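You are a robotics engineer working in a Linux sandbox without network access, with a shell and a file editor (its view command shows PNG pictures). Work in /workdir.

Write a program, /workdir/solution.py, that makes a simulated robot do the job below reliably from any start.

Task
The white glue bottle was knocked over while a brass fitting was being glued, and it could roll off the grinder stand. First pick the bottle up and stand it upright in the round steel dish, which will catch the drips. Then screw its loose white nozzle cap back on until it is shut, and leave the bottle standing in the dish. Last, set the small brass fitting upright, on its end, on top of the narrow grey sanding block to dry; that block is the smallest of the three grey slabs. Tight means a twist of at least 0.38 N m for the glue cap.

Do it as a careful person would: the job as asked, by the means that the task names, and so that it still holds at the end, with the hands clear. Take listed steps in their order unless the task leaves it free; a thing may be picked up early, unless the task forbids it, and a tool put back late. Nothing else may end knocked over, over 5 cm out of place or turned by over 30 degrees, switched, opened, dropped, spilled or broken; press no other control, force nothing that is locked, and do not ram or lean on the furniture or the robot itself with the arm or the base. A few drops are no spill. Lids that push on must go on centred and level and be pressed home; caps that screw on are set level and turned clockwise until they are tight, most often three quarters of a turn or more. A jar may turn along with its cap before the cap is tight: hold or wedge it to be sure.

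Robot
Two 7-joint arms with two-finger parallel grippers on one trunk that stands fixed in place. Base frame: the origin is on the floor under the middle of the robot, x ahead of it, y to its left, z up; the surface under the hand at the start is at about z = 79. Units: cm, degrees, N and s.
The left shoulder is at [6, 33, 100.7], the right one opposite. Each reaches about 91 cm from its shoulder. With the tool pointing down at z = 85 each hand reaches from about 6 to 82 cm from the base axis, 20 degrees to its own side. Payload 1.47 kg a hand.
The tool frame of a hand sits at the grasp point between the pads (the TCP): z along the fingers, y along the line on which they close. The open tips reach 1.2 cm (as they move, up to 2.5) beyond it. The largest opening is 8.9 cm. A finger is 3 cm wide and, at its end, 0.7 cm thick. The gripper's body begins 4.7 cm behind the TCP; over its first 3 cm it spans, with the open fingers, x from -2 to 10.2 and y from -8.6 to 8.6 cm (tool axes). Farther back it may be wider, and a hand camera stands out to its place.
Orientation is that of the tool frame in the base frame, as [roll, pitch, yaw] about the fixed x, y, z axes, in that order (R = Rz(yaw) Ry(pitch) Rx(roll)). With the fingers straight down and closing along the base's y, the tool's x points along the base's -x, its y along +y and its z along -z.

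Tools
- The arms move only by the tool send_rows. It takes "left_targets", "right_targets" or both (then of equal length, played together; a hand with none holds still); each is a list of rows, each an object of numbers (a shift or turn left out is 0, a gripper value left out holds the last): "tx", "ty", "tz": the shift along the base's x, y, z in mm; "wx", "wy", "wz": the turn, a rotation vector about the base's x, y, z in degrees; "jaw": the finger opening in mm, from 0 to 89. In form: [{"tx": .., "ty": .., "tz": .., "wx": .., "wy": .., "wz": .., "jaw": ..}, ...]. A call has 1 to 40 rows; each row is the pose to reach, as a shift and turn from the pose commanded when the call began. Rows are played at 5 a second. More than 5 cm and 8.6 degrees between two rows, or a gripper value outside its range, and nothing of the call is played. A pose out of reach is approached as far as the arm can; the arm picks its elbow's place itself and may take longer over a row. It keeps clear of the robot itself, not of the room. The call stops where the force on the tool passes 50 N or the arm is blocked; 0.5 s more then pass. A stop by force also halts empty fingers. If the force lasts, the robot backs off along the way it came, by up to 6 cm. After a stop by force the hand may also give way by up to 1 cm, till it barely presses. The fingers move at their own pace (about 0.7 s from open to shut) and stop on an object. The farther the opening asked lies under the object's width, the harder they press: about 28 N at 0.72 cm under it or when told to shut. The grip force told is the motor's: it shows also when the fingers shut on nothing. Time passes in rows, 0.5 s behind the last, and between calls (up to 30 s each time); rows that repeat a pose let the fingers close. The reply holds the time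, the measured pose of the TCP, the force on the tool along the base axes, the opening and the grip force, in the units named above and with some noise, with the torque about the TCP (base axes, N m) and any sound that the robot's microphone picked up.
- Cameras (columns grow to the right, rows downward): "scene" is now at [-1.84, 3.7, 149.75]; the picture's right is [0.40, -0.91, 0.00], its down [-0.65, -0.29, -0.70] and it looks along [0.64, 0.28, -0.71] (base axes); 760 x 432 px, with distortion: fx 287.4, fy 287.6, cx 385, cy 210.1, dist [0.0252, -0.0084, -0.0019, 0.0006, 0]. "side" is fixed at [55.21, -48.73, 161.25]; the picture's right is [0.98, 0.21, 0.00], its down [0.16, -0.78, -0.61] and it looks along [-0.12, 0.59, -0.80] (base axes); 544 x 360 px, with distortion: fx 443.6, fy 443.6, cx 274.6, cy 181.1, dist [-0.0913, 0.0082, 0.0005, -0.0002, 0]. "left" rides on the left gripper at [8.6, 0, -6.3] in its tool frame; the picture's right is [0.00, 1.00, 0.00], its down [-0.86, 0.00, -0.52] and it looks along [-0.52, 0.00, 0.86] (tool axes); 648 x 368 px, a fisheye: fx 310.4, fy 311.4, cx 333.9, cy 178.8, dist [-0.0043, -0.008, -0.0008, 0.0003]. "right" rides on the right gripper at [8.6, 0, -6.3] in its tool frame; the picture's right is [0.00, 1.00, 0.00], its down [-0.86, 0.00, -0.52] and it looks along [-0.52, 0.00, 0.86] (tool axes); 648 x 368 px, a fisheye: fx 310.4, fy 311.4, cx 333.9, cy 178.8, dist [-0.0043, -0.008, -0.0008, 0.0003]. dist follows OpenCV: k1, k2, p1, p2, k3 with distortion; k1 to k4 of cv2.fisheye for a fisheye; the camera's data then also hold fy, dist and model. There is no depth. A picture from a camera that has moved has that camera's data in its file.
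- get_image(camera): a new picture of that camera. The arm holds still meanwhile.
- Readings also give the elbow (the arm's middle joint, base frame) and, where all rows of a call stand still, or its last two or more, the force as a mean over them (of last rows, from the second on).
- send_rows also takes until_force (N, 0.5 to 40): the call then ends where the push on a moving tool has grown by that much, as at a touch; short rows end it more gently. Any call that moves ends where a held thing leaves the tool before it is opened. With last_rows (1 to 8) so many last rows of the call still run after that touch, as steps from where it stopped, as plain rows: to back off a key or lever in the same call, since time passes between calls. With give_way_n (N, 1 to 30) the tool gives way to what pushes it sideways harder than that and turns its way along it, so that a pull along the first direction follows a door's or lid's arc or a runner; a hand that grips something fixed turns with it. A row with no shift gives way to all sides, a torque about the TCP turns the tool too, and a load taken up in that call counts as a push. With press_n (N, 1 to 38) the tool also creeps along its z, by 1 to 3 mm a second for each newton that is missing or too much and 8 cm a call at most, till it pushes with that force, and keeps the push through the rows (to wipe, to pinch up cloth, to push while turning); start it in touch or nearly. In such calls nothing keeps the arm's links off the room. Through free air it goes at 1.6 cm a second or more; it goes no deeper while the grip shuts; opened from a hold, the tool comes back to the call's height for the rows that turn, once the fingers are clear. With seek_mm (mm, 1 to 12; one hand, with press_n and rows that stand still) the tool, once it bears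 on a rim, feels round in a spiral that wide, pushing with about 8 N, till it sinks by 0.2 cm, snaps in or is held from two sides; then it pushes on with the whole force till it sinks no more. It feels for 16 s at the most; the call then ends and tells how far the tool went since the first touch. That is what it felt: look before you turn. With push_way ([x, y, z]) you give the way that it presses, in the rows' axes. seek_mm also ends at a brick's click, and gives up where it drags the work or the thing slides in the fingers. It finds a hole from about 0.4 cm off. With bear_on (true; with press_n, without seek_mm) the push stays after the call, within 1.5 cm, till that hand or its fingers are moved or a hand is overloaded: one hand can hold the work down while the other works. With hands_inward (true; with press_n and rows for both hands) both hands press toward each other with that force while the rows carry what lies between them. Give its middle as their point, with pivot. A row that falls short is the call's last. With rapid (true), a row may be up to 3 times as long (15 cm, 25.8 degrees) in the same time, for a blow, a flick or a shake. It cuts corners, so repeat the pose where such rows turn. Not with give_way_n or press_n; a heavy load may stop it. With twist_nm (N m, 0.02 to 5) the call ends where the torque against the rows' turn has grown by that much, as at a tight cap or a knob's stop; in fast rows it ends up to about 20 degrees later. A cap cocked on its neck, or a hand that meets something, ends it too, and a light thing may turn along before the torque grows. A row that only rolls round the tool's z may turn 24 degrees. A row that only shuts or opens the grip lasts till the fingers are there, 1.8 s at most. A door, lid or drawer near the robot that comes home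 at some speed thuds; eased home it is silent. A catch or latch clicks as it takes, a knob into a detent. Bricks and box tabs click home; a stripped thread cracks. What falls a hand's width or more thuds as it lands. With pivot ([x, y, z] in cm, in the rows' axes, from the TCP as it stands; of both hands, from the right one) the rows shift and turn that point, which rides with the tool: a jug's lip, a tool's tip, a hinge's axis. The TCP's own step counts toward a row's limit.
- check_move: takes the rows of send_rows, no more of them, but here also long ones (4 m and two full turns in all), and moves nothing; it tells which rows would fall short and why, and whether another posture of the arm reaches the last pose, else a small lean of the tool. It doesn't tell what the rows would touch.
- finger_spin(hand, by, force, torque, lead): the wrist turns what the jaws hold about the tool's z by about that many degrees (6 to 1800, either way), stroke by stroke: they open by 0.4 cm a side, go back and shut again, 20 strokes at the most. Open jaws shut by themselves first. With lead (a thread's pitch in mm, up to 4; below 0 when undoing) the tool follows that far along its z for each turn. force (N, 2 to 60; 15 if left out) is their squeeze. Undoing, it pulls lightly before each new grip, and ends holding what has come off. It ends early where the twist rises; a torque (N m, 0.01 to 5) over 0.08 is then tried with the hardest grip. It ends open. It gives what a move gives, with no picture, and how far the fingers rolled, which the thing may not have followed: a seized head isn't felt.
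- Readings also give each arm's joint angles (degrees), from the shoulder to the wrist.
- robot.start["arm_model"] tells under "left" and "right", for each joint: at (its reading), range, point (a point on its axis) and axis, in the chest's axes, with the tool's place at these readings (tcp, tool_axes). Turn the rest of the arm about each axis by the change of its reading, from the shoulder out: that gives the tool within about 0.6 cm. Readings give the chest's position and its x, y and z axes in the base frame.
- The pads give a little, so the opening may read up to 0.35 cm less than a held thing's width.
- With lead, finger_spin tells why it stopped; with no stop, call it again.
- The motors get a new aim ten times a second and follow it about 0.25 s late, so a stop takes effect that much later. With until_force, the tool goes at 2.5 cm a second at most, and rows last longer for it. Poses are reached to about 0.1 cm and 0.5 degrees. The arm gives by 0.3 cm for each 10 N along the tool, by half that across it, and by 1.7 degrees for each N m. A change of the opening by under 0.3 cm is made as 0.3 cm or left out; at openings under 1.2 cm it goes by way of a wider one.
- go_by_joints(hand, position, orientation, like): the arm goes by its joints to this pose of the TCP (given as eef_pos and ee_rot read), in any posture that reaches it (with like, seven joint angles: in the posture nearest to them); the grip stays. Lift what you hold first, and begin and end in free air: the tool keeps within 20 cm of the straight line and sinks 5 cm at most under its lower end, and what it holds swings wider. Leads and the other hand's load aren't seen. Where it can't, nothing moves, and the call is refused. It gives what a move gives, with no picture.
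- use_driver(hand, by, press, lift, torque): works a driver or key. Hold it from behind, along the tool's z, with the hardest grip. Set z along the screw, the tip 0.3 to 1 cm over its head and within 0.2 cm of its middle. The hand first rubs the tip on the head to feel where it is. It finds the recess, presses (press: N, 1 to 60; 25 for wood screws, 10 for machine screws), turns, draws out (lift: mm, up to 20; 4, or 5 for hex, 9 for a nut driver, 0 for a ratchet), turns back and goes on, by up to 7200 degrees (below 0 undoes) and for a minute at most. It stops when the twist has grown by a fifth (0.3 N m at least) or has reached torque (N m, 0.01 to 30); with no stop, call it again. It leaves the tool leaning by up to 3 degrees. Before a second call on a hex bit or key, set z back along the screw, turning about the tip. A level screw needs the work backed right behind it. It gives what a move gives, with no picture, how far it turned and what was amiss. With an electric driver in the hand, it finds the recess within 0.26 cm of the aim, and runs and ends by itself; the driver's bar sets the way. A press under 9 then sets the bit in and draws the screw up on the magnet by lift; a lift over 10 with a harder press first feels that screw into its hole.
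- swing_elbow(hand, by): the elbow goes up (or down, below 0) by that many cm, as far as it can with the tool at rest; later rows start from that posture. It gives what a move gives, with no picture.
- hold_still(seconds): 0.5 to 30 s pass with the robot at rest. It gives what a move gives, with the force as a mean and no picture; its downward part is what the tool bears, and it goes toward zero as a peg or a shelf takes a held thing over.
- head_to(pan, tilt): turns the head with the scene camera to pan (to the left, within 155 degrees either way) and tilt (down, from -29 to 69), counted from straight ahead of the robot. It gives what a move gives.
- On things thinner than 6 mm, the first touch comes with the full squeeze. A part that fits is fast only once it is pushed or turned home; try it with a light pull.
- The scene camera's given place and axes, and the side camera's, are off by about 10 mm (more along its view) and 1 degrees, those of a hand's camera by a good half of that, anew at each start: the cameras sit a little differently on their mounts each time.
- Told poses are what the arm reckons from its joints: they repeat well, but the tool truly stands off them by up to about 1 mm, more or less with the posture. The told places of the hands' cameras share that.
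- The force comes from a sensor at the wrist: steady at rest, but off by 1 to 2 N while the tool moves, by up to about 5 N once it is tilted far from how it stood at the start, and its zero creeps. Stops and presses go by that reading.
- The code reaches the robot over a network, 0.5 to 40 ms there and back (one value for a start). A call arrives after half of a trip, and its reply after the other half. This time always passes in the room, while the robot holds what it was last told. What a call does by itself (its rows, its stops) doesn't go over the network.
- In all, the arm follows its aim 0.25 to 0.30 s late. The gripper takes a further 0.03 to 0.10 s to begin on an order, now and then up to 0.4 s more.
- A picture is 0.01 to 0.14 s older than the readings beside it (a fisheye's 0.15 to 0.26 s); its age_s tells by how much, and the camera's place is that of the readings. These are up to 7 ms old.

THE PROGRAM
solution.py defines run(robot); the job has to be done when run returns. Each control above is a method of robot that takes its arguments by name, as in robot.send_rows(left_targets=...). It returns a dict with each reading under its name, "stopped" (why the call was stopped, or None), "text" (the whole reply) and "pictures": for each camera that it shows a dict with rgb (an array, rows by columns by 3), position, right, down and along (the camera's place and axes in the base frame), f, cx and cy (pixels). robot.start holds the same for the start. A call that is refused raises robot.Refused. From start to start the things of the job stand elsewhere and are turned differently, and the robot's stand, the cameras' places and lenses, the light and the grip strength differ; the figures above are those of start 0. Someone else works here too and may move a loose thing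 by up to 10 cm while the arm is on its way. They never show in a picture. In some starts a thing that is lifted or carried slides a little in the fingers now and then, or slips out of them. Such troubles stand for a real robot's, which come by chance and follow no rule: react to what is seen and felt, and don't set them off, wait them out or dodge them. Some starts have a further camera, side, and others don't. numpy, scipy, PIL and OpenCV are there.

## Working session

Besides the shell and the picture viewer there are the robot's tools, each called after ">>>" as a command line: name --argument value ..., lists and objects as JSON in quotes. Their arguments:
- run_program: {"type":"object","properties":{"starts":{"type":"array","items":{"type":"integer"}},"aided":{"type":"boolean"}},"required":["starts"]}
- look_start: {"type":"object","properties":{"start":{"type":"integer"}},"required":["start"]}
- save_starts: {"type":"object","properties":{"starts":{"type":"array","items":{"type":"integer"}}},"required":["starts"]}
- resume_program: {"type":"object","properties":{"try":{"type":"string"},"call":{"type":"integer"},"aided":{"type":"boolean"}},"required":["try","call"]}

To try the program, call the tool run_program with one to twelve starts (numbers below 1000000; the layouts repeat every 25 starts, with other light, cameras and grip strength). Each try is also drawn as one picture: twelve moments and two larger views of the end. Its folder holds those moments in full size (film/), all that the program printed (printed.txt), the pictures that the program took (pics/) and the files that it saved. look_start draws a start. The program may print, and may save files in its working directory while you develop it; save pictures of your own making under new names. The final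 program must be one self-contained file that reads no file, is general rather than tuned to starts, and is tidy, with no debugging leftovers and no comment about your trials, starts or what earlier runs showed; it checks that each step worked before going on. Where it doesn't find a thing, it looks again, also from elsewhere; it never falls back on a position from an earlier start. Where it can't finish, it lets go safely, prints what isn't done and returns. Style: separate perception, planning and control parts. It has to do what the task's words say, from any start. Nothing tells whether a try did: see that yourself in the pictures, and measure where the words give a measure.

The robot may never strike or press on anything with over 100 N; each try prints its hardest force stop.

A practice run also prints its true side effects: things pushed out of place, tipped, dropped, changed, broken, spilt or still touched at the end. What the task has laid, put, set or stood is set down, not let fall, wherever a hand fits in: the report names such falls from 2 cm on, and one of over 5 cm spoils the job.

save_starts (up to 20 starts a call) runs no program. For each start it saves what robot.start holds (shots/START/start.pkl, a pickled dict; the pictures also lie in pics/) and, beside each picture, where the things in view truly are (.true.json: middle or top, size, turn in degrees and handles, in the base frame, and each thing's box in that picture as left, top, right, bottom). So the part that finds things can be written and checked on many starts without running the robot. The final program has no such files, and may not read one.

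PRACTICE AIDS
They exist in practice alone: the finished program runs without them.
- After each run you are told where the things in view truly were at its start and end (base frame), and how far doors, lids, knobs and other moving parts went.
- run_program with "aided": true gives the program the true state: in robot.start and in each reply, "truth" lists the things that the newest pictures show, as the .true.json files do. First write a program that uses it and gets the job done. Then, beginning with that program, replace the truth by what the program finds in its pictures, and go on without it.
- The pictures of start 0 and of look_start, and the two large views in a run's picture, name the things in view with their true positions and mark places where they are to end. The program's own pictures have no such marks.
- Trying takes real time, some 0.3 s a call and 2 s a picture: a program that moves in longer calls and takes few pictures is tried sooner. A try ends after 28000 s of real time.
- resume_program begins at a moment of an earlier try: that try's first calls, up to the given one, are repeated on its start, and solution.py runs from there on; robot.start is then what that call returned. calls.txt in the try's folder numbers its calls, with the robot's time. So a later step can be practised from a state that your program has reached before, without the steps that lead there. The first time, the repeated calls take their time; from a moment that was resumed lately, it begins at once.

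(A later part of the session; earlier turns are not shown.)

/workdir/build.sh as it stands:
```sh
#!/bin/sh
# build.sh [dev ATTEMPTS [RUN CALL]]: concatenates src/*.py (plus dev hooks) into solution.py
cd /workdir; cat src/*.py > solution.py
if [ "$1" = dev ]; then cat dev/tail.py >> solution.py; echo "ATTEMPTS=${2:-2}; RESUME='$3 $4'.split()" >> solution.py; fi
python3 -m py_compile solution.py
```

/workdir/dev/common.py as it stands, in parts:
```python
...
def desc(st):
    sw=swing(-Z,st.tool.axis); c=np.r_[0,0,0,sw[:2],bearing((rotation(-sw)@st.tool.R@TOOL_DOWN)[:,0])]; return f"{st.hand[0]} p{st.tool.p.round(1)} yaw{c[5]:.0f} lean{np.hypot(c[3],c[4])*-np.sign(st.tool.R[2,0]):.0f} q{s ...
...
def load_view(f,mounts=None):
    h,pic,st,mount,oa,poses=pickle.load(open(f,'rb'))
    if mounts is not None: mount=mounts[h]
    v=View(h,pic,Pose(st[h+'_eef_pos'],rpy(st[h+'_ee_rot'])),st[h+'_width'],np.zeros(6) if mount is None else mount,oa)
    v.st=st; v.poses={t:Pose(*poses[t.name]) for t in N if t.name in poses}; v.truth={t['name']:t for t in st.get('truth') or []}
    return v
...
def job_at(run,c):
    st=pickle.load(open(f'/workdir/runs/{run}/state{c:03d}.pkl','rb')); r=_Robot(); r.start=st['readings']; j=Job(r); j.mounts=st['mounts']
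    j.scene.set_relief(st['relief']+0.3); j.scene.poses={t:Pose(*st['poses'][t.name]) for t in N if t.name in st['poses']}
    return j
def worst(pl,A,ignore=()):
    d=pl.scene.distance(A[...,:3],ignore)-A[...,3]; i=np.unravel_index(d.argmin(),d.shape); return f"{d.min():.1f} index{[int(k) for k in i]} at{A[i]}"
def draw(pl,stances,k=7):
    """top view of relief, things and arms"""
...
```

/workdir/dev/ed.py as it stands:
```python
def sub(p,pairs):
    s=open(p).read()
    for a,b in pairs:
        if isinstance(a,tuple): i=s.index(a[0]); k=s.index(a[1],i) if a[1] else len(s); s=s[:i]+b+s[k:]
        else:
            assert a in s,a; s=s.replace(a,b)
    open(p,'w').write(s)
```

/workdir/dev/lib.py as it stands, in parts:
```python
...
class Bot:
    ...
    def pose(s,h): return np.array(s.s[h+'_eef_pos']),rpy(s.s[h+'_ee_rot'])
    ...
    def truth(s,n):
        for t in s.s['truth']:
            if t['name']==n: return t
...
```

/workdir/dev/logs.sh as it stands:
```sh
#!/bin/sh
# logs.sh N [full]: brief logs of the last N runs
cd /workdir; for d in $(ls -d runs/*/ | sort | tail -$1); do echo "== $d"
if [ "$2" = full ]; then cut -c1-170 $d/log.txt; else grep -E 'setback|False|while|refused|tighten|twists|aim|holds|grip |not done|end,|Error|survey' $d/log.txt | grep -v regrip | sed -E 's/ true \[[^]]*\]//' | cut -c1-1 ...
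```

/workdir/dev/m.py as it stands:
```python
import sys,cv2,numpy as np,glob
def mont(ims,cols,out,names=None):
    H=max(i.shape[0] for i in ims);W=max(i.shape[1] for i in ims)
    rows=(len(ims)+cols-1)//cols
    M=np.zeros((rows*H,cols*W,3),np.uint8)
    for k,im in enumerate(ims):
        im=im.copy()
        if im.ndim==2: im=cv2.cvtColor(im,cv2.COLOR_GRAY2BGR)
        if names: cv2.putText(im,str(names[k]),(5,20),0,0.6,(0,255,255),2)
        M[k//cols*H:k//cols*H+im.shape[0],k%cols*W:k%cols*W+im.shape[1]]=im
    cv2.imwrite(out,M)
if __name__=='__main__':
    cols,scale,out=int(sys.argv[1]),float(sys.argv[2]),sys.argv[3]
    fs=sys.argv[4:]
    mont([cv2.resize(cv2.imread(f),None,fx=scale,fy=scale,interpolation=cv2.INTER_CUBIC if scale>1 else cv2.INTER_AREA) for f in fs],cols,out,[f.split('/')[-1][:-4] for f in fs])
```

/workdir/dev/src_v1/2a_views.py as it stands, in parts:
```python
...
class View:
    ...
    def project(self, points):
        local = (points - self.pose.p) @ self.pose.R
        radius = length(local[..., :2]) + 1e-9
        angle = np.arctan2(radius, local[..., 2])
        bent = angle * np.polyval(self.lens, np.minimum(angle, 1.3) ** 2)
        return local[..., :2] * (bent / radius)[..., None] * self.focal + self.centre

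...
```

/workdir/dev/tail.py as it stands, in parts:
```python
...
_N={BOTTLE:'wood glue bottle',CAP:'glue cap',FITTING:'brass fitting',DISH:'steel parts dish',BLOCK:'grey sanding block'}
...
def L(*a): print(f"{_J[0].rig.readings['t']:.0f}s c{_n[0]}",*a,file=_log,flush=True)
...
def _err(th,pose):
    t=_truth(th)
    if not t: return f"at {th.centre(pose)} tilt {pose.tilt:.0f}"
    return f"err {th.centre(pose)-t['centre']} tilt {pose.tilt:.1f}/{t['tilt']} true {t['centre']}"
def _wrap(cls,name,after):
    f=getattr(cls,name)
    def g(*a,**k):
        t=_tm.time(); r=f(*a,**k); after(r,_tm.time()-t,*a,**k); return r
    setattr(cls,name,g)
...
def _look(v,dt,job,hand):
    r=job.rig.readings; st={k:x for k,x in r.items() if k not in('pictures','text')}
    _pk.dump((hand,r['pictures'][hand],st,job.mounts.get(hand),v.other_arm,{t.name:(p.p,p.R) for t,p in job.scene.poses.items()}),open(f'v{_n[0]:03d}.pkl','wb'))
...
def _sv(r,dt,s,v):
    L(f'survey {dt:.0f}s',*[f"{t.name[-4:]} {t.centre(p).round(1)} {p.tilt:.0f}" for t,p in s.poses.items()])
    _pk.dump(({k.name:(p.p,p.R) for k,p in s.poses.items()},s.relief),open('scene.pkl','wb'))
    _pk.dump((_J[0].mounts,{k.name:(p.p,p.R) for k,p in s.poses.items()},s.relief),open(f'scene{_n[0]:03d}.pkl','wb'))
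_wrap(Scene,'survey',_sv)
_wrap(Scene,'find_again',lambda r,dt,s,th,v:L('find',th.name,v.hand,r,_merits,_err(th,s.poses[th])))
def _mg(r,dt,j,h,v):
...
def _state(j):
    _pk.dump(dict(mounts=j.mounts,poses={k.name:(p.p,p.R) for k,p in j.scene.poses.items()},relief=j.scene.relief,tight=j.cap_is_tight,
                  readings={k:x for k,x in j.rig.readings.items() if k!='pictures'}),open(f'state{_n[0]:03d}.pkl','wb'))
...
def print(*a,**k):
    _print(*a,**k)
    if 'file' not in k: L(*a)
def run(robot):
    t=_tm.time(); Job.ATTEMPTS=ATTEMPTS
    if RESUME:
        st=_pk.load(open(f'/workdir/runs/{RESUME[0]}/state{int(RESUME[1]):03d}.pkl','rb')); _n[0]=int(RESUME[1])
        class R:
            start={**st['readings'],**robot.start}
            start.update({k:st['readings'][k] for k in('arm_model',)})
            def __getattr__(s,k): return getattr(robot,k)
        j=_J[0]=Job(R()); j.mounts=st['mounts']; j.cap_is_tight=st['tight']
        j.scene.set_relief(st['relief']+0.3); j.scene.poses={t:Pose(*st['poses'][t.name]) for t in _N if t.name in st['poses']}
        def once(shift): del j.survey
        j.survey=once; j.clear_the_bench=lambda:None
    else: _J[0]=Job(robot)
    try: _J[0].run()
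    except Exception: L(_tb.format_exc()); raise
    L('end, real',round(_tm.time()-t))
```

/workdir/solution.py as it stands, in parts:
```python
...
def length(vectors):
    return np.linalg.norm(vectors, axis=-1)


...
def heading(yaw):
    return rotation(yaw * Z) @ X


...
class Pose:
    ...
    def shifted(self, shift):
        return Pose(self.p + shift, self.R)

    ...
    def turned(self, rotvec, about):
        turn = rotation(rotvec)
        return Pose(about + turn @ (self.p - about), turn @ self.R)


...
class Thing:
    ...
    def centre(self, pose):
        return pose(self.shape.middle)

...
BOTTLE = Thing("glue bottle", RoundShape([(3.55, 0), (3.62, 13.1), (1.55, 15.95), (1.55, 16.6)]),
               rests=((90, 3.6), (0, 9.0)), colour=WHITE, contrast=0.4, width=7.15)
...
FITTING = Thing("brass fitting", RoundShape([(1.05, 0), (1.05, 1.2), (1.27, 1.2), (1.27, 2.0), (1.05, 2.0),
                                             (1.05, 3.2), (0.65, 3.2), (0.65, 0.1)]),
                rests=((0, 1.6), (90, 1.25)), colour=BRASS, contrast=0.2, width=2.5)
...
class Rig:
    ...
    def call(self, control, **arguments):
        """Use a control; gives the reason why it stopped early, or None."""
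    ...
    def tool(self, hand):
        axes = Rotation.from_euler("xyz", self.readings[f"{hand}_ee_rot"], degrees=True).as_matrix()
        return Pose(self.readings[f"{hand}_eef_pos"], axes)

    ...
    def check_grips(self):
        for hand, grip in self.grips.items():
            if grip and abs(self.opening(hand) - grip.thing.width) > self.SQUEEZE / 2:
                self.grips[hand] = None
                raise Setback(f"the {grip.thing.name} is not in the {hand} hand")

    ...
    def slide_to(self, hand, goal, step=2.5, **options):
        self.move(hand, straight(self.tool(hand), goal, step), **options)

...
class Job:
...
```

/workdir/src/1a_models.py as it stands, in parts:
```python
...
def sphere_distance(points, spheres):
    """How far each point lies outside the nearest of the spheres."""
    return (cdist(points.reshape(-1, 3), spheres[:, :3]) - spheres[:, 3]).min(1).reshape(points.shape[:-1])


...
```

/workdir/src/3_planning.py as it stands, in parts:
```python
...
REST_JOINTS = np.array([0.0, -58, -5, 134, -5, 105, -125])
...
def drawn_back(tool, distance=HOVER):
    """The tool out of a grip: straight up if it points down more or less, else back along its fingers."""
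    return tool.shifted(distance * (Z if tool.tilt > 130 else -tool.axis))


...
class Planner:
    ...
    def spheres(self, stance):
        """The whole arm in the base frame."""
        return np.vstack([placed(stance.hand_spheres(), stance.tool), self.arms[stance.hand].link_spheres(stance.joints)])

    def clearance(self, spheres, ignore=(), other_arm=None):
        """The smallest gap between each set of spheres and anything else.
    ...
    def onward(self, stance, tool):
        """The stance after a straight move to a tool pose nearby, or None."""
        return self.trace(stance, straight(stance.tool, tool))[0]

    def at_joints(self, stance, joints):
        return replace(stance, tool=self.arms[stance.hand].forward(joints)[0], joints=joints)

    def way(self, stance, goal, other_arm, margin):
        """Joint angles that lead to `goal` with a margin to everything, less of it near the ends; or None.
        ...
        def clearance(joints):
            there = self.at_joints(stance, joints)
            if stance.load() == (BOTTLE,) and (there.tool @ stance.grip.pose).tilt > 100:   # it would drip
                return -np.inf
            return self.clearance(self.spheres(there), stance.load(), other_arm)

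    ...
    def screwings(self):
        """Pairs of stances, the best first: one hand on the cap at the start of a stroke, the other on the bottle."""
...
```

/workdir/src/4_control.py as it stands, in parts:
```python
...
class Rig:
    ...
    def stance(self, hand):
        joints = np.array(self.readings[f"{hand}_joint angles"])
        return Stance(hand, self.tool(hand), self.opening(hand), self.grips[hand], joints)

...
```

View /tmp/a.png

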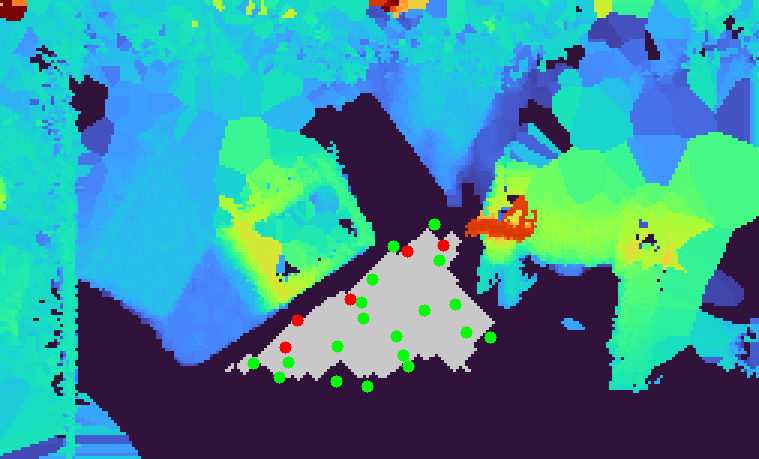

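```bash
cd /workdir && cat > /tmp/e.py <<'E'
exec(open('dev/ed.py').read())
sub('dev/tail.py',[
("relief=j.scene.relief,tight","relief=j.scene.relief,table=j.scene.table,tight"),
("j.cap_is_tight=st['tight']","j.cap_is_tight=st['tight']; j.scene.table=st.get('table',j.scene.table)"),
("def run(robot):",'''_pu=Job.pick_up
def _pick(j,th,plan):
    h=_pu(j,th,plan)
    if th.name.split()[-1] in DROP:
        DROP.remove(th.name.split()[-1]); t=j.rig.tool(h); d=np.random.default_rng(int(1000*abs(t.p[0])))
        up=t.shifted(6*Z-3*X*(th is FITTING)); j.rig.slide_to(h,up); j.rig.slide_to(h,up.turned(d.uniform(15,30)*heading(d.uniform(0,360))*(th is not BOTTLE),up.p))
        for jaw in (th.width+1.5,th.width-1.15): j.rig.call('send_rows',**{h+'_targets':[{'jaw':10*jaw}]})
        L('DROPPED',th.name); j.rig.check_grips()
    return h
Job.pick_up=_pick
for _x in ('stand_up','move_on_table'): _wrap(Job,_x,lambda r,dt,j,th,*a,_x=_x:L('AFTER',_x,th.name,_err(th,j.scene.poses[th])))
def run(robot):'''),
('''    L(f'survey {dt:.0f}s',*[f"{t.name[-4:]} {t.centre(p).round(1)} {p.tilt:.0f}" for t,p in s.poses.items()])''',
 '''    L(f'survey {dt:.0f}s',*[f"{t.name[-4:]} {t.centre(p).round(1)} {p.tilt:.0f}" for t,p in s.poses.items()])
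    T={x['name']:x for w in v for x in getattr(w,'truth',None) or []}
    for t in _N:
        x=T.get(_N[t]); p=s.poses.get(t)
        if x and (not p or length(t.centre(p)-x['centre'])>0.6): L('MISSED',t.name,x['centre'],x['tilt'])'''),
("    r=job.rig.readings; st=","    r=job.rig.readings; v.truth=r.get('truth'); st="),
])
sub('dev/common.py',[("j.mounts=st['mounts']\n","j.mounts=st['mounts']; j.scene.table=st.get('table',j.scene.table)\n")])
E
python3 /tmp/e.py; sed -i 's/RESUME=.\$3 \$4..split()"/RESUME='"'"'$3 $4'"'"'.split(); DROP='"'"'$DROP'"'"'.split()"/' build.sh; tail -2 build.sh
sed -i "s/setback|False/setback|MISSED|DROPPED|AFTER|False/" dev/logs.sh
DROP="cap fitting" ./build.sh dev 5; tail -1 solution.py
```

```text
if [ "$1" = dev ]; then cat dev/tail.py >> solution.py; echo "ATTEMPTS=${2:-2}; RESUME='$3 $4'.split(); DROP='$DROP'.split()" >> solution.py; fi
python3 -m py_compile solution.py
ATTEMPTS=5; RESUME=' '.split(); DROP='cap fitting'.split()
```

>>> run_program --starts '[9,24,19,1]' --aided true

```text
start 9: the program ran to its end; ended at 915 s after 591 calls; force stops 0; side effects: brass nipple tipped; picture: runs/017_start9/film.png
truly, at the start (base frame, cm): wood glue bottle middle [34.3, 15.1, 82.6], turned -90.0 degrees; steel parts dish middle [46.4, -4.3, 81.1], turned 87.0 degrees; brass fitting middle [45.0, 11.0, 80.6], turned -90.0 degrees; grey sanding block middle [68.1, 6.7, 84.0], turned -145.0 degrees; eye shield middle [57.0, -13.4, 106.1], turned to 0.0 degrees (shut 100.0, open 0.0); grinding wheel middle [59.2, -13.7, 89.7], turned to 0.0 degrees (shut 0.0, open 360.0); tool rest middle [48.6, -13.5, 88.0], slid to 0.0 (shut 0.0, open 2.2); tool rest clamp knob middle [47.7, -17.1, 87.1], turned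 to 180.0 degrees (shut 0.0, open 180.0); fittings box middle [55.2, 21.6, 89.0], turned -57.0 degrees; concrete paver middle [52.4, 38.7, 81.5], turned -57.0 degrees; grinder switch middle [50.7, -24.5, 82.1], turned to -14.0 degrees (shut -14.0, open 14.0); grey lapping stone middle [58.5, 42.7, 85.5], turned -31.0 degrees; clear fittings pack middle [61.1, 21.1, 86.8], turned -57.0 degrees; orange rag middle [72.4, -5.2, 83.1], its own corners [[63.6, -0.3, 79.5], [62.3, -9.6, 79.2], [83.5, -13.3, 80.3], [82.2, 7.6, 81.0]], 49% lying open; glue cap middle [35.0, -5.0, 81.1], turned -90.0 degrees; wide pine packer middle [68.2, 6.8, 80.5], turned -145.0 degrees
truly, at the end (base frame, cm): wood glue bottle middle [46.6, -4.3, 88.7], turned 142.0 degrees; steel parts dish middle [46.4, -4.3, 81.1], turned 87.0 degrees; brass fitting middle [68.0, 6.5, 87.6], turned -73.0 degrees; grey sanding block middle [68.2, 6.6, 84.0], turned -145.0 degrees; belt roller middle [32.9, -35.3, 87.9], turned to 0.0 degrees (shut 0.0, open 360.0); quench pot middle [37.0, -55.0, 83.5], turned -90.0 degrees; tool rest clamp knob middle [47.7, -17.1, 87.1], turned to 180.0 degrees (shut 0.0, open 180.0); eye shield middle [57.0, -13.4, 106.1], turned to 0.0 degrees (shut 100.0, open 0.0); tool rest middle [48.6, -13.5, 88.0], slid to 0.0 (shut 0.0, open 2.2); concrete paver middle [52.4, 38.7, 81.5], turned -57.0 degrees; grinder switch middle [50.7, -24.5, 82.1], turned to -14.0 degrees (shut -14.0, open 14.0); glue cap middle [46.6, -4.3, 99.2], turned 21.0 degrees; fittings box middle [55.2, 21.6, 89.0], turned -57.0 degrees; grey lapping stone middle [58.5, 42.7, 85.5], turned -31.0 degrees
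truly, parts that move: eye shield turns from 100 (shut) to 0 (open) degrees: 0 at the start, 0 to 0 on the way, 0 at the end; grinding wheel turns from 0 (shut) to 360 (open) degrees: 0 at the start, 0 to 0 on the way, 0 at the end; tool rest slides from 0 (shut) to 22 (open) mm: 0 at the start, 0 to 0 on the way, 0 at the end; tool rest clamp knob turns from 0 (shut) to 180 (open) degrees: 180 at the start, 180 to 180 on the way, 180 at the end; grinder switch turns from -14 (shut) to 14 (open) degrees: -14 at the start, -14 to -14 on the way, -14 at the end; belt roller turns from 0 (shut) to 360 (open) degrees: 0 at the start, 0 to 0 on the way, 0 at the end
done: stand the glue bottle in the dish
setback: the glue cap is not in the left hand
setback: there is no clear way to a grip
setback: there is no clear way to a grip
cap tightened to 0.55 N m
done: screw the cap on
setback: the brass fitting is not in the left hand
done: stand the brass fitting on the block

start 24: the program ran to its end; ended at 831 s after 556 calls; force stops 0; side effects: brass nipple tipped; brass nipple was dropped, not set down; picture: runs/017_start24/film.png
truly, at the start (base frame, cm): wood glue bottle middle [39.3, 15.1, 82.6], turned -90.0 degrees; steel parts dish middle [55.0, 0.7, 81.1], turned -178.0 degrees; brass fitting middle [50.0, 11.0, 80.6], turned -90.0 degrees; grey sanding block middle [73.2, 6.6, 84.0], turned -145.0 degrees; eye shield middle [62.0, -13.4, 106.1], turned to 0.0 degrees (shut 100.0, open 0.0); tool rest middle [53.6, -13.5, 88.0], slid to 0.0 (shut 0.0, open 2.2); tool rest clamp knob middle [52.7, -17.1, 87.1], turned to 180.0 degrees (shut 0.0, open 180.0); glue cap middle [40.0, -5.0, 81.1], turned -90.0 degrees; fittings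 box middle [60.2, 21.6, 89.0], turned -57.0 degrees; belt roller middle [37.9, -35.3, 87.9], turned to 0.0 degrees (shut 0.0, open 360.0); grinding wheel middle [64.2, -13.7, 89.7], turned to 0.0 degrees (shut 0.0, open 360.0); clear fittings pack middle [66.1, 21.1, 86.8], turned -57.0 degrees; grinder switch middle [55.7, -24.5, 82.1], turned to -14.0 degrees (shut -14.0, open 14.0); concrete paver middle [57.4, 38.7, 81.5], turned -57.0 degrees; grey lapping stone middle [63.5, 42.7, 85.5], turned -31.0 degrees
truly, at the end (base frame, cm): wood glue bottle middle [54.8, 0.6, 88.7], turned 165.0 degrees; steel parts dish middle [55.0, 0.7, 81.1], turned -178.0 degrees; brass fitting middle [83.2, 21.9, 80.2], turned 39.0 degrees; grey sanding block middle [73.2, 6.6, 84.0], turned -145.0 degrees; belt roller middle [37.9, -35.3, 87.9], turned to 0.0 degrees (shut 0.0, open 360.0); quench pot middle [42.0, -55.0, 83.5], turned -90.0 degrees; tool rest clamp knob middle [52.7, -17.1, 87.1], turned to 180.0 degrees (shut 0.0, open 180.0)
truly, parts that move: eye shield turns from 100 (shut) to 0 (open) degrees: 0 at the start, 0 to 0 on the way, 0 at the end; tool rest slides from 0 (shut) to 22 (open) mm: 0 at the start, 0 to 0 on the way, 0 at the end; tool rest clamp knob turns from 0 (shut) to 180 (open) degrees: 180 at the start, 180 to 180 on the way, 180 at the end; belt roller turns from 0 (shut) to 360 (open) degrees: 0 at the start, 0 to 0 on the way, 0 at the end; grinding wheel turns from 0 (shut) to 360 (open) degrees: 0 at the start, 0 to 0 on the way, 0 at the end; grinder switch turns from -14 (shut) to 14 (open) degrees: -14 at the start, -14 to -14 on the way, -14 at the end
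done: stand the glue bottle in the dish
setback: the glue cap is not in the right hand
cap tightened to 0.52 N m
done: screw the cap on
setback: the brass fitting is not in the left hand
setback: the brass fitting is not in the right hand
setback: the brass fitting is not in the left hand
setback: the brass fitting was not found
not done: stand the brass fitting on the block

start 19: the program ran to its end; ended at 814 s after 560 calls; force stops 0; side effects: none; picture: runs/017_start19/film.png
truly, at the start (base frame, cm): wood glue bottle middle [39.3, 5.1, 82.6], turned -90.0 degrees; steel parts dish middle [39.5, -28.7, 81.1], turned 72.0 degrees; brass fitting middle [50.0, 1.0, 80.6], turned -90.0 degrees; grey sanding block middle [73.1, -3.4, 84.0], turned -145.0 degrees; eye shield middle [62.0, -23.4, 106.1], turned to 0.0 degrees (shut 100.0, open 0.0); tool rest middle [53.6, -23.5, 88.0], slid to 0.0 (shut 0.0, open 2.2); tool rest clamp knob middle [52.7, -27.1, 87.1], turned to 180.0 degrees (shut 0.0, open 180.0); fittings box middle [60.2, 11.6, 89.0], turned -57.0 degrees; belt roller middle [37.9, -45.3, 87.9], turned to 0.0 degrees (shut 0.0, open 360.0); grinding wheel middle [64.2, -23.7, 89.7], turned to 0.0 degrees (shut 0.0, open 360.0); glue cap middle [40.0, -15.0, 81.1], turned -90.0 degrees; grinder switch middle [55.7, -34.5, 82.1], turned to -14.0 degrees (shut -14.0, open 14.0); clear fittings pack middle [66.1, 11.1, 86.8], turned -57.0 degrees; concrete paver middle [57.4, 28.7, 81.5], turned -57.0 degrees; grey lapping stone middle [63.5, 32.7, 85.5], turned -31.0 degrees; wide pine packer middle [73.2, -3.2, 80.5], turned -145.0 degrees
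truly, at the end (base frame, cm): wood glue bottle middle [39.4, -28.8, 88.7], turned 69.0 degrees; steel parts dish middle [39.5, -28.7, 81.1], turned 72.0 degrees; brass fitting middle [54.1, -5.3, 80.6], turned -119.0 degrees; grey sanding block middle [73.1, -3.4, 84.0], turned -145.0 degrees; glue cap middle [39.4, -28.8, 99.2], turned -22.0 degrees; belt roller middle [37.9, -45.3, 87.9], turned to 0.0 degrees (shut 0.0, open 360.0); tool rest clamp knob middle [52.7, -27.1, 87.1], turned to 180.0 degrees (shut 0.0, open 180.0); tool rest middle [53.6, -23.5, 88.0], slid to 0.0 (shut 0.0, open 2.2); rusty steel wedge middle [51.5, 59.0, 90.7], turned -12.0 degrees; eye shield middle [62.0, -23.4, 106.1], turned to -0.0 degrees (shut 100.0, open 0.0); grinder switch middle [55.7, -34.5, 82.1], turned to -14.0 degrees (shut -14.0, open 14.0)
truly, parts that move: eye shield turns from 100 (shut) to 0 (open) degrees: 0 at the start, 0 to 0 on the way, -0 at the end; tool rest slides from 0 (shut) to 22 (open) mm: 0 at the start, 0 to 0 on the way, 0 at the end; tool rest clamp knob turns from 0 (shut) to 180 (open) degrees: 180 at the start, 180 to 180 on the way, 180 at the end; belt roller turns from 0 (shut) to 360 (open) degrees: 0 at the start, 0 to 0 on the way, 0 at the end; grinding wheel turns from 0 (shut) to 360 (open) degrees: 0 at the start, 0 to 0 on the way, 0 at the end; grinder switch turns from -14 (shut) to 14 (open) degrees: -14 at the start, -14 to -14 on the way, -14 at the end
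done: stand the glue bottle in the dish
setback: the glue cap is not in the right hand
cap tightened to 0.55 N m
done: screw the cap on
setback: the brass fitting is not in the left hand
setback: the brass fitting is not in the left hand
setback: the right hand did not get through its move: stopped (right hand): the arm was blocked (hand on something outside); the commanded pose is now the measured one
setback: the brass fitting is not in the right hand
not done: stand the brass fitting on the block

start 1: the program ran to its end; ended at 803 s after 538 calls; force stops 0; side effects: brass nipple tipped; brass nipple was dropped, not set down; picture: runs/017_start1/film.png
truly, at the start (base frame, cm): wood glue bottle middle [34.3, 15.1, 82.6], turned -90.0 degrees; steel parts dish middle [45.4, -0.8, 81.1], turned 176.0 degrees; brass fitting middle [45.0, 11.0, 80.6], turned -90.0 degrees; grey sanding block middle [68.2, 6.6, 84.0], turned -145.0 degrees; eye shield middle [57.0, -13.4, 106.1], turned to 0.0 degrees (shut 100.0, open 0.0); tool rest middle [48.6, -13.5, 88.0], slid to 0.0 (shut 0.0, open 2.2); tool rest clamp knob middle [47.7, -17.1, 87.1], turned to 180.0 degrees (shut 0.0, open 180.0); grinding wheel middle [59.2, -13.7, 89.7], turned to 0.0 degrees (shut 0.0, open 360.0); fittings box middle [55.2, 21.6, 89.0], turned -57.0 degrees; concrete paver middle [52.4, 38.7, 81.5], turned -57.0 degrees; grey lapping stone middle [58.5, 42.7, 85.5], turned -31.0 degrees; glue cap middle [35.0, -5.0, 81.1], turned -90.0 degrees; grinder switch middle [50.7, -24.5, 82.1], turned to -14.0 degrees (shut -14.0, open 14.0); clear fittings pack middle [61.1, 21.1, 86.8], turned -57.0 degrees; belt roller middle [32.9, -35.3, 87.9], turned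 to 0.0 degrees (shut 0.0, open 360.0); orange rag middle [72.4, -5.2, 83.1], its own corners [[63.6, -0.3, 79.5], [62.3, -9.6, 79.2], [83.5, -13.3, 80.3], [82.2, 7.5, 81.0]], 49% lying open
truly, at the end (base frame, cm): wood glue bottle middle [45.3, -0.9, 88.7], turned 153.0 degrees; steel parts dish middle [45.4, -0.8, 81.1], turned 175.0 degrees; brass fitting middle [48.6, 15.4, 80.2], turned 77.0 degrees; grey sanding block middle [68.2, 6.6, 84.0], turned -145.0 degrees; belt roller middle [32.9, -35.3, 87.9], turned to 0.0 degrees (shut 0.0, open 360.0); quench pot middle [37.0, -55.0, 83.5], turned -90.0 degrees; tool rest clamp knob middle [47.7, -17.1, 87.1], turned to 180.0 degrees (shut 0.0, open 180.0); eye shield middle [57.0, -13.4, 106.1], turned to 0.0 degrees (shut 100.0, open 0.0); tool rest middle [48.6, -13.5, 88.0], slid to 0.0 (shut 0.0, open 2.2); concrete paver middle [52.4, 38.7, 81.5], turned -57.0 degrees; grinder switch middle [50.7, -24.5, 82.1], turned to -14.0 degrees (shut -14.0, open 14.0); fittings box middle [55.2, 21.6, 89.0], turned -57.0 degrees; glue cap middle [45.3, -0.9, 99.2], turned -101.0 degrees; rusty steel wedge middle [46.5, 69.0, 90.7], turned -12.0 degrees; grey lapping stone middle [58.5, 42.7, 85.5], turned -31.0 degrees
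truly, parts that move: eye shield turns from 100 (shut) to 0 (open) degrees: 0 at the start, 0 to 0 on the way, 0 at the end; tool rest slides from 0 (shut) to 22 (open) mm: 0 at the start, 0 to 0 on the way, 0 at the end; tool rest clamp knob turns from 0 (shut) to 180 (open) degrees: 180 at the start, 180 to 180 on the way, 180 at the end; grinding wheel turns from 0 (shut) to 360 (open) degrees: 0 at the start, 0 to 0 on the way, 0 at the end; grinder switch turns from -14 (shut) to 14 (open) degrees: -14 at the start, -14 to -14 on the way, -14 at the end; belt roller turns from 0 (shut) to 360 (open) degrees: 0 at the start, 0 to 0 on the way, 0 at the end
done: stand the glue bottle in the dish
setback: the glue cap is not in the right hand
cap tightened to 0.54 N m
done: screw the cap on
setback: the brass fitting is not in the left hand
setback: the brass fitting is not in the left hand
setback: the brass fitting is not in the left hand
setback: there is no clear way to a grip
not done: stand the brass fitting on the block
```

```bash
cd /workdir; for r in 1 19 24; do echo == $r; sed -n '/STEP stand_fitting/,$p' runs/017_start$r/log.txt | sed -E 's/ (lock|ttle|dish| cap) \[[^]]*\] [0-9]+//g; s/ (err|at) \[[^]]*\]//; s/ True \[ *-?[0-9]+ [^]]*\] off [0-9]+//' | grep -v -E 'STEP|still.*True' | cut -c1-150; done; grep -E 'MISS|survey|clear way|travel.*False|AFTER' runs/017_start9/log.txt | cut -c1-170;  grep -h -E ' cap \[[^]]*\] [1-9]|MISSED glue cap' runs/017*/log.txt | cut -c1-200
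```

```text
== 1
429s c275 travel left [44.5 11.1 91.2] yaw-15 lean15 6s
430s c277 find brass fitting left True [0.74, 0.74] tilt 0.0/0 true [45.0, 11.0, 80.6]
444s c287 DROPPED brass fitting
444s c287 setback: the brass fitting is not in the left hand
494s c340 travel right [ 42.5   4.  115. ] yaw0 lean28 1s
509s c358 survey 80s ting [46.1 12.5 80.3] 90
555s c366 travel left [44.5 11.1 91.2] yaw-140 lean-48 9s
556s c368 find brass fitting left True [0.77, 0.74] tilt 90.0/90 true [46.2, 12.5, 80.2]
565s c374 stop stopped in ro the held thing left the tool [('left', [44.29, 11.13, 83.25], [0.9, -0.4, -0.7])]
565s c374 setback: the brass fitting is not in the left hand
639s c448 survey 68s ting [46.9 14.9 80.3] 90
686s c455 travel left [45.2 13.8 91.2] yaw-148 lean-48 11s
686s c457 find brass fitting left True [0.71, 0.58] tilt 90.0/90 true [47.0, 14.9, 80.2]
695s c462 stop stopped in ro the held thing left the tool [('left', [45.11, 13.76, 82.1], [1.1, -0.4, -0.5])]
695s c462 setback: the brass fitting is not in the left hand
767s c535 survey 72s ting [49.4 15.7 80.3] 90
767s c535 MISSED brass fitting [48.6, 15.4, 80.2] 90
767s c535 setback: there is no clear way to a grip
802s c538 not done: stand the brass fitting on the block
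802s c538 end, real 1576
== 19
394s c260 travel left [49.7  0.2 91.3] yaw60 lean25 4s
395s c262 find brass fitting left True [0.84, 0.4, 0.38] tilt 0.0/0 true [58.3, -2.1, 80.6]
400s c264 travel left [57.8 -3.2 91.3] yaw60 lean35 5s
402s c266 find brass fitting left True [0.69, 0.69] tilt 0.0/0 true [58.3, -2.1, 80.6]
416s c276 DROPPED brass fitting
416s c276 setback: the brass fitting is not in the left hand
483s c349 survey 52s ting [56.  -1.2 80.6] 0
527s c357 travel left [55.  -1.8 91.3] yaw30 lean35 12s
528s c359 find brass fitting left True [0.63, 0.62] tilt 0.0/0 true [55.9, -1.2, 80.6]
543s c367 stop stopped (left the held thing left the tool []
543s c367 setback: the brass fitting is not in the left hand
610s c439 survey 69s ting [53.4 -3.2 80.3] 90
659s c449 travel left [53.8 -3.9 91.3] yaw-59 lean-24 13s
660s c451 find brass fitting left True [0.76, 0.75] tilt 90.0/90 true [53.3, -3.1, 80.2]
664s c453 stop stopped in ro the force on the tool change [('left', [53.91, -4.07, 87.35], [-0.7, -1.1, -0.5])]
666s c456 find brass fitting left True [0.76, 0.75] tilt 90.0/90 true [53.3, -3.1, 80.2]
687s c468 stop stopped (righ the arm was blocked (hand on []
687s c468 setback: the right hand did not get through its move: stopped (right hand): the arm was blocked (hand on something outside); the commanded p
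742s c524 travel right [ 42.5   4.  115. ] yaw0 lean28 1s
757s c542 survey 62s ting [53.3 -3.2 80.3] 90
794s c546 travel right [54.  -4.2 91.3] yaw-59 lean-32 5s
795s c548 find brass fitting right True [0.76, 0.73] tilt 90.0/90 true [53.3, -3.1, 80.2]
805s c554 stop stopped in ro the held thing left the tool [('right', [53.34, -3.51, 87.05], [0.0, 0.4, -0.3])]
805s c554 setback: the brass fitting is not in the right hand
814s c560 not done: stand the brass fitting on the block
814s c560 end, real 1501
== 24
425s c274 travel left [49.5 11.  91.2] yaw0 lean15 5s
426s c276 find brass fitting left True [0.73, 0.72] tilt 0.0/0 true [50.0, 11.0, 80.6]
441s c286 DROPPED brass fitting
441s c286 setback: the brass fitting is not in the left hand
494s c339 travel right [ 42.5   4.  115. ] yaw0 lean28 2s
510s c357 survey 75s ting [41.2 13.2 80.3] 90
555s c366 the robot refused go_by_joints: it found no way there; nothing moved
555s c366 the robot refused go_by_joints: it found no way there; nothing moved
555s c366 the robot refused go_by_joints: it found no way there; nothing moved
555s c366 travel left [39.2 13.9 91.2] yaw159 lean-48 9s False [-52  13 108 158  60 -23 -65] off 24
571s c376 travel right [39.2 13.9 91.2] yaw159 lean-48 6s
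572s c378 find brass fitting right True [0.65, 0.62] tilt 90.0/90 true [41.3, 13.2, 80.2]
582s c384 stop stopped in ro the held thing left the tool [('right', [39.4, 14.17, 83.79], [-0.3, 0.4, 0.3])]
582s c384 setback: the brass fitting is not in the right hand
658s c459 survey 70s ting [42.9 12.1 80.3] 90
703s c466 travel left [42.2 10.1 91.2] yaw-110 lean-48 7s
704s c468 find brass fitting left True [0.86, 0.82] tilt 90.0/90 true [43.1, 12.2, 80.2]
726s c479 stop stopped (left the held thing left the tool []
726s c479 setback: the brass fitting is not in the left hand
795s c550 survey 74s
795s c550 MISSED brass fitting [83.2, 21.9, 80.2] 90
795s c550 setback: the brass fitting was not found
831s c553 not done: stand the brass fitting on the block
831s c553 end, real 1582
74s c73 survey 143s lock [67.8  6.6 83.7] 0 ttle [34.4 15.  82.6] 90 dish [46.4 -4.2 81.1] 0  cap [35.  -5.  81.1] 0 ting [45.  10.9 80.6] 0
282s c207 survey 116s lock [67.8  6.6 83.7] 0 ttle [46.5 -4.4 88.8] 0 dish [46.4 -4.1 81.1] 0  cap [34.9 -4.4 81.1] 0 ting [45.  10.9 80.6] 0
338s c224 travel right [42.2  3.  93.7] yaw-60 lean62 12s False [  -1  -58   -5  134   -5  105 -125] off 96
338s c224 setback: there is no clear way to a grip
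430s c302 survey 49s lock [67.8  6.6 83.7] 0 ttle [46.5 -4.3 88.9] 0 dish [46.5 -4.3 81.1] 0  cap [34.9 -4.3 81.1] 0 ting [45.  11.  80.6] 0
488s c320 travel right [42.2  3.1 93.8] yaw-60 lean62 26s False [  -1  -58   -5  134   -5  105 -126] off 96
488s c320 setback: there is no clear way to a grip
582s c399 survey 66s lock [67.9  6.6 83.7] 0 ttle [46.5 -4.4 88.9] 0 dish [46.4 -4.2 81.1] 0  cap [34.8 -4.4 81.1] 0 ting [45.  10.9 80.6] 0
833s c558 survey 63s lock [67.8  6.6 83.7] 0 ttle [46.6 -4.2 88.9] 0 dish [46.4 -4.3 81.1] 0  cap [46.6 -4.3 99.2] 0 ting [49.  10.3 80.6] 0
```

```bash
cd /workdir && grep -E 'fitting' runs/017_start9/log.txt | cut -c1-150 | tail -8; cat > /tmp/v.py <<'E'
exec(open('/workdir/dev/common.py').read())
ims=[]
for r,c in [('1',368),('1',372),('24',378),('24',382),('24',468),('24',472),('19',548),('19',552)]:
    v=load_view(f'runs/017_start{r}/v{c}.pkl'); t=v.truth['brass fitting']
    u=v.project(np.array(t['centre'])); half=int(310*2.6/length(v.pose.p-t['centre'])); k=150/half
    ims.append(cv2.warpAffine(v.rgb[...,::-1],np.array([[k,0,150-k*u[0]],[0,k,150-k*u[1]]]),(300,300),flags=cv2.INTER_CUBIC))
print(t)
cv2.imwrite('/tmp/a.png',np.vstack([np.hstack(ims[:4]),np.hstack(ims[4:])]))
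E
python3 /tmp/v.py; sed -n '445,470p' runs/017_start19/calls.txt | cut -c1-150
```

```text
766s c487 DROPPED brass fitting
766s c487 setback: the brass fitting is not in the left hand
833s c558 STEP stand_fitting
876s c568 find brass fitting left True [0.72, 0.71] err [ 0.   -0.03 -0.01] tilt 0.0/180 true [49.0, 10.4, 80.6]
882s c572 still brass fitting True [0.65, 0.64] err [ 0.   -0.03 -0.01] tilt 0.0/180 true [49.0, 10.4, 80.6]
895s c580 grip brass fitting [0.73, 0.73, 0.72] [ 0.6  -0.03  3.36] [-0.43 -0.   -0.9 ] 2.76 27.6 err [ 0.02 -0.   -0.09] tilt 0.2/180 true [67.9, 6.8
909s c587 find brass fitting left True [0.72, 0.71] err [ 0.23  0.2  -0.38] tilt 0.0/180 true [68.0, 6.5, 87.6]
909s c587 done: stand the brass fitting on the block
{'name': 'brass fitting', 'centre': [53.3, -3.1, 80.2], 'size': [2.8, 2.4, 3.2], 'yaw': -149.0, 'tilt': 90, 'foot_top_z': [78.5, 82.0]}
445 652.9 s go_by_joints
446 654.5 s go_by_joints
447 656.1 s go_by_joints
448 657.5 s go_by_joints
449 658.9 s go_by_joints
450 659.9 s hold_still
451 659.9 s get_image
452 660.9 s send_rows
453 663.7 s send_rows
454 665.3 s send_rows
455 666.3 s hold_still
456 666.3 s get_image
457 670.5 s go_by_joints
458 672.0 s go_by_joints
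459 673.4 s go_by_joints
460 675.0 s go_by_joints
461 676.6 s go_by_joints
462 678.2 s go_by_joints
463 679.8 s go_by_joints
464 680.9 s send_rows
465 682.6 s go_by_joints
466 684.3 s go_by_joints
467 685.9 s go_by_joints
468 687.4 s go_by_joints
469 688.3 s send_rows
470 690.9 s send_rows
```

View /tmp/a.png

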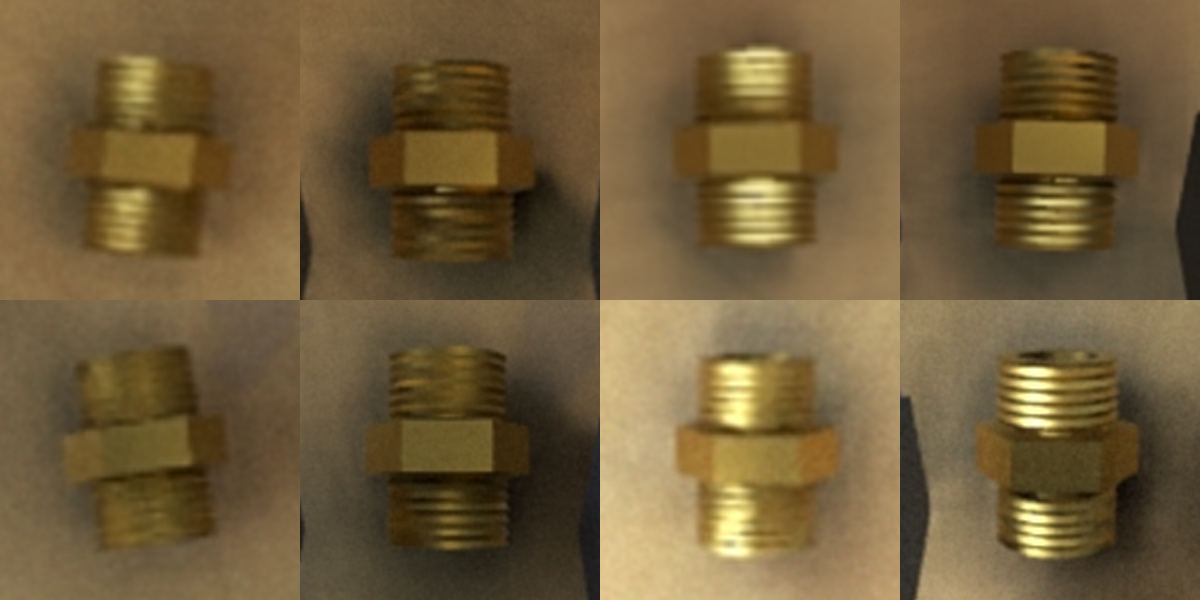

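```bash
cd /workdir && cat > /tmp/v.py <<'E'
exec(open('/workdir/dev/common.py').read())
j=job_at('017_start19',439); pl=j.planner; S=j.scene
v=load_view('runs/017_start19/v456.pkl'); j.rig.readings.update(v.st)
st=j.rig.stance('left'); print(desc(st))
hit=pl.onward(st,st.tool.shifted((87.35-st.tool.p[2])*Z)); end=pl.onward(st,st.tool.shifted(-9*Z))
for s in (st,hit,end): print(worst(pl,pl.spheres(s),(FITTING,)),len(pl.spheres(s)))
im=draw(pl,[hit],6)
fs=sorted(glob.glob('runs/017_start19/film/*')); print([f[-22:] for f in fs])
cv2.imwrite('/tmp/a.png',np.vstack([np.pad(im[:400,:648],((0,0),(0,648-min(648,im.shape[1])),(0,0))),v.rgb[...,::-1]]))
print(v.st['left_ft_force'],v.st['text'] if 'text' in v.st else '')
E
python3 /tmp/v.py; sed -n '/c449/,/c475/p' runs/017_start19/log.txt | cut -c1-250; grep -v '^done\|^cap' runs/017_start19/printed.txt | cut -c1-300
```

```text
l p[53.7 -3.7 91.2] yaw-59 lean-24 q[ 41  63   1  27  -8 113 160]
1.2 index[48] at[57.82 -2.78 94.19  1.7 ] 75
-0.6 index[50] at[59.11 -2.97 92.13  1.7 ] 75
-0.6 index[50] at[59.11 -2.97 87.    1.7 ] 75
['start19/film/00_0s.png', 'tart19/film/01_23s.png', 'tart19/film/02_57s.png', 'art19/film/03_109s.png', 'art19/film/04_139s.png', 'art19/film/05_181s.png', 'art19/film/06_237s.png', 'art19/film/07_327s.png', 'art19/film/08_407s.png', 'art19/film/09_515s.png', 'art19/film/10_677s.png', 'art19/film/11_814s.png']
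[-0.5, -0.9, 0.0] 
659s c449 travel left [53.8 -3.9 91.3] yaw-59 lean-24 13s True [ 41  63   2  28  -9 112 161] off 6
660s c451 find brass fitting left True [0.76, 0.75] err [ 0.12 -0.05  0.07] tilt 90.0/90 true [53.3, -3.1, 80.2]
664s c453 stop stopped in ro the force on the tool change [('left', [53.91, -4.07, 87.35], [-0.7, -1.1, -0.5])]
666s c456 find brass fitting left True [0.76, 0.75] err [ 0.1  -0.04  0.07] tilt 90.0/90 true [53.3, -3.1, 80.2]
687s c468 stop stopped (righ the arm was blocked (hand on []
687s c468 setback: the right hand did not get through its move: stopped (right hand): the arm was blocked (hand on something outside); the commanded pose is now the measured one
742s c524 travel right [ 42.5   4.  115. ] yaw0 lean28 1s True [  36   -6   17  100  -22   69 -121] off 6
757s c542 survey 62s lock [72.8 -3.5 83.8] 0 ttle [ 39.5 -28.9  88.8] 0 dish [ 39.5 -28.7  81.1] 0  cap [ 39.4 -28.7  99.2] 0 ting [53.3 -3.2 80.3] 90
757s c542 STEP stand_fitting
794s c546 travel right [54.  -4.2 91.3] yaw-59 lean-32 5s True [  19   25    0   96   33   70 -117] off 2
795s c548 find brass fitting right True [0.76, 0.73] err [0.1  0.05 0.07] tilt 90.0/90 true [53.3, -3.1, 80.2]
801s c552 still brass fitting True [0.53, 0.51] err [0.1  0.05 0.07] tilt 90.0/90 true [53.3, -3.1, 80.2]
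805s c554 stop stopped in ro the held thing left the tool [('right', [53.34, -3.51, 87.05], [0.0, 0.4, -0.3])]
805s c554 setback: the brass fitting is not in the right hand
814s c560 not done: stand the brass fitting on the block
814s c560 end, real 1501
setback: the glue cap is not in the right hand
setback: the brass fitting is not in the left hand
setback: the brass fitting is not in the left hand
setback: the right hand did not get through its move: stopped (right hand): the arm was blocked (hand on something outside); the commanded pose is now the measured one
setback: the brass fitting is not in the right hand
not done: stand the brass fitting on the block
```

View /tmp/a.png

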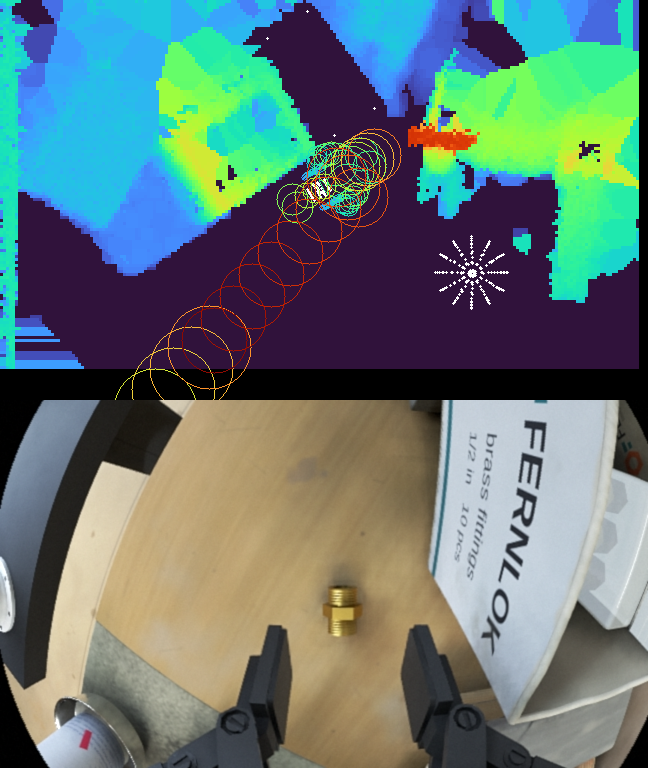

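```bash
cd /workdir && sed -n '/c207 STEP/,/c224 setback/p;/c399 STEP/,/still wood\|still glue b/p' runs/017_start9/log.txt | grep -E 'travel|STEP' | cut -c1-130; cat > /tmp/tc.py <<'E'
exec(open('/workdir/dev/common.py').read())
j=job_at('017_start9',207); pl=j.planner; plans=pl.screwings()
for turning,holding in plans[:48:3][:7]:
    above=pl.onward(turning,turning.tool.shifted(5*Z)); hover=pl.onward(holding,drawn_back(holding.tool))
    rest=pl.at_joints(holding,REST_JOINTS); oa=pl.spheres(above)
    print(desc(turning)[:36],desc(holding)[:42],[sum(pl.way(rest,hover.joints,o,3) is not None for _ in range(3)) for o in (oa,oa+[0,0,8,0],oa+[0,0,80,0])],pl.clearance(pl.spheres(hover),(),oa).round(1))
turning,holding=plans[0]; above=pl.onward(turning,turning.tool.shifted(5*Z)); hover=pl.onward(holding,drawn_back(holding.tool))
for q in np.linspace(REST_JOINTS,hover.joints,9):
    s=pl.at_joints(hover,q); A=pl.spheres(s); print(s.tool.p.round(),worst(pl,A)[:40],(sphere_distance(A[:,:3],pl.spheres(above))-A[:,3]).min().round(1))
cv2.imwrite('/tmp/a.png',draw(pl,[above,hover,pl.at_joints(hover,REST_JOINTS)],6))
E
python3 /tmp/tc.py
```

```text
282s c207 STEP close_bottle
322s c213 travel left [34.9 -4.4 90.8] yaw45 lean-0 6s True [ 30   5  22 122  -2  54 -81] off 4
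337s c223 travel left [ 46.5  -4.4 104.9] yaw90 lean-0 6s True [ 32  15  13  85  -3  80 -45] off 0
338s c224 travel right [42.2  3.  93.7] yaw-60 lean62 12s False [  -1  -58   -5  134   -5  105 -125] off 96
582s c399 STEP close_bottle
623s c405 travel left [34.8 -4.4 90.8] yaw45 lean-0 6s True [ 35   4  18 122  -2  54 -81] off 1
636s c415 travel left [ 46.5  -4.4 105. ] yaw75 lean-0 3s True [ 31  15  14  85  -3  80 -60] off 1
655s c421 travel right [40.4  1.7 93.9] yaw-45 lean62 34s True [ 42  26  32 105 -62  98 -40] off 1
l p[46.5 -4.4 99.9] yaw105 lean-0 q[ r p[46.2 -3.9 89.5] yaw-60 lean62 q[ 41  3 [0, 0, 3] 2.7
l p[46.5 -4.4 99.9] yaw90 lean-0 q[  r p[46.2 -3.9 89.5] yaw-60 lean62 q[ 41  3 [1, 0, 3] 2.7
l p[46.5 -4.4 99.9] yaw60 lean-0 q[  r p[46.  -3.9 89.5] yaw-45 lean62 q[ 36  2 [1, 1, 3] 4.0
l p[46.5 -4.4 99.9] yaw90 lean-0 q[  r p[45.9 -4.1 89.5] yaw-30 lean62 q[ 27  1 [2, 2, 3] 4.5
l p[46.5 -4.4 99.9] yaw-75 lean-0 q[ r p[45.9 -4.1 89.5] yaw-30 lean62 q[ 27  1 [0, 3, 3] 4.0
l p[46.5 -4.4 99.9] yaw45 lean-0 q[  r p[46.  -3.9 89.5] yaw-45 lean62 q[ 36  2 [2, 0, 3] 4.0
l p[46.5 -4.4 99.9] yaw105 lean-0 q[ r p[46.2 -3.9 90.3] yaw-60 lean62 q[ 41  3 [0, 0, 3] 2.5
[ 22. -37. 112.] 14.3 index[58] at[ -5.04 -33.22 110.67   24.1
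[ 26. -37. 112.] 16.2 index[58] at[ -2.65 -33.99 112.76   20.4
[ 31. -35. 113.] 17.6 index[58] at[  0.11 -34.18 114.31   15.7
[ 35. -31. 112.] 15.3 index[50] at[ 42.24 -25.82 115.24   6.9
[ 39. -26. 111.] 9.1 index[50] at[ 46.13 -20.02 113.37    -1.8
[ 43. -20. 108.] 5.7 index[50] at[ 48.76 -12.81 110.63    -5.4
[ 44. -12. 105.] 4.1 index[49] at[ 49.38  -5.66 106.44    -5.6
[ 44.  -4. 100.] 1.7 index[40] at[48.62 -2.34 98.02  0.6  1.2
[42.  3. 94.] 4.9 index[50] at[45.43 11.32 96.7   1.7  5.4
```

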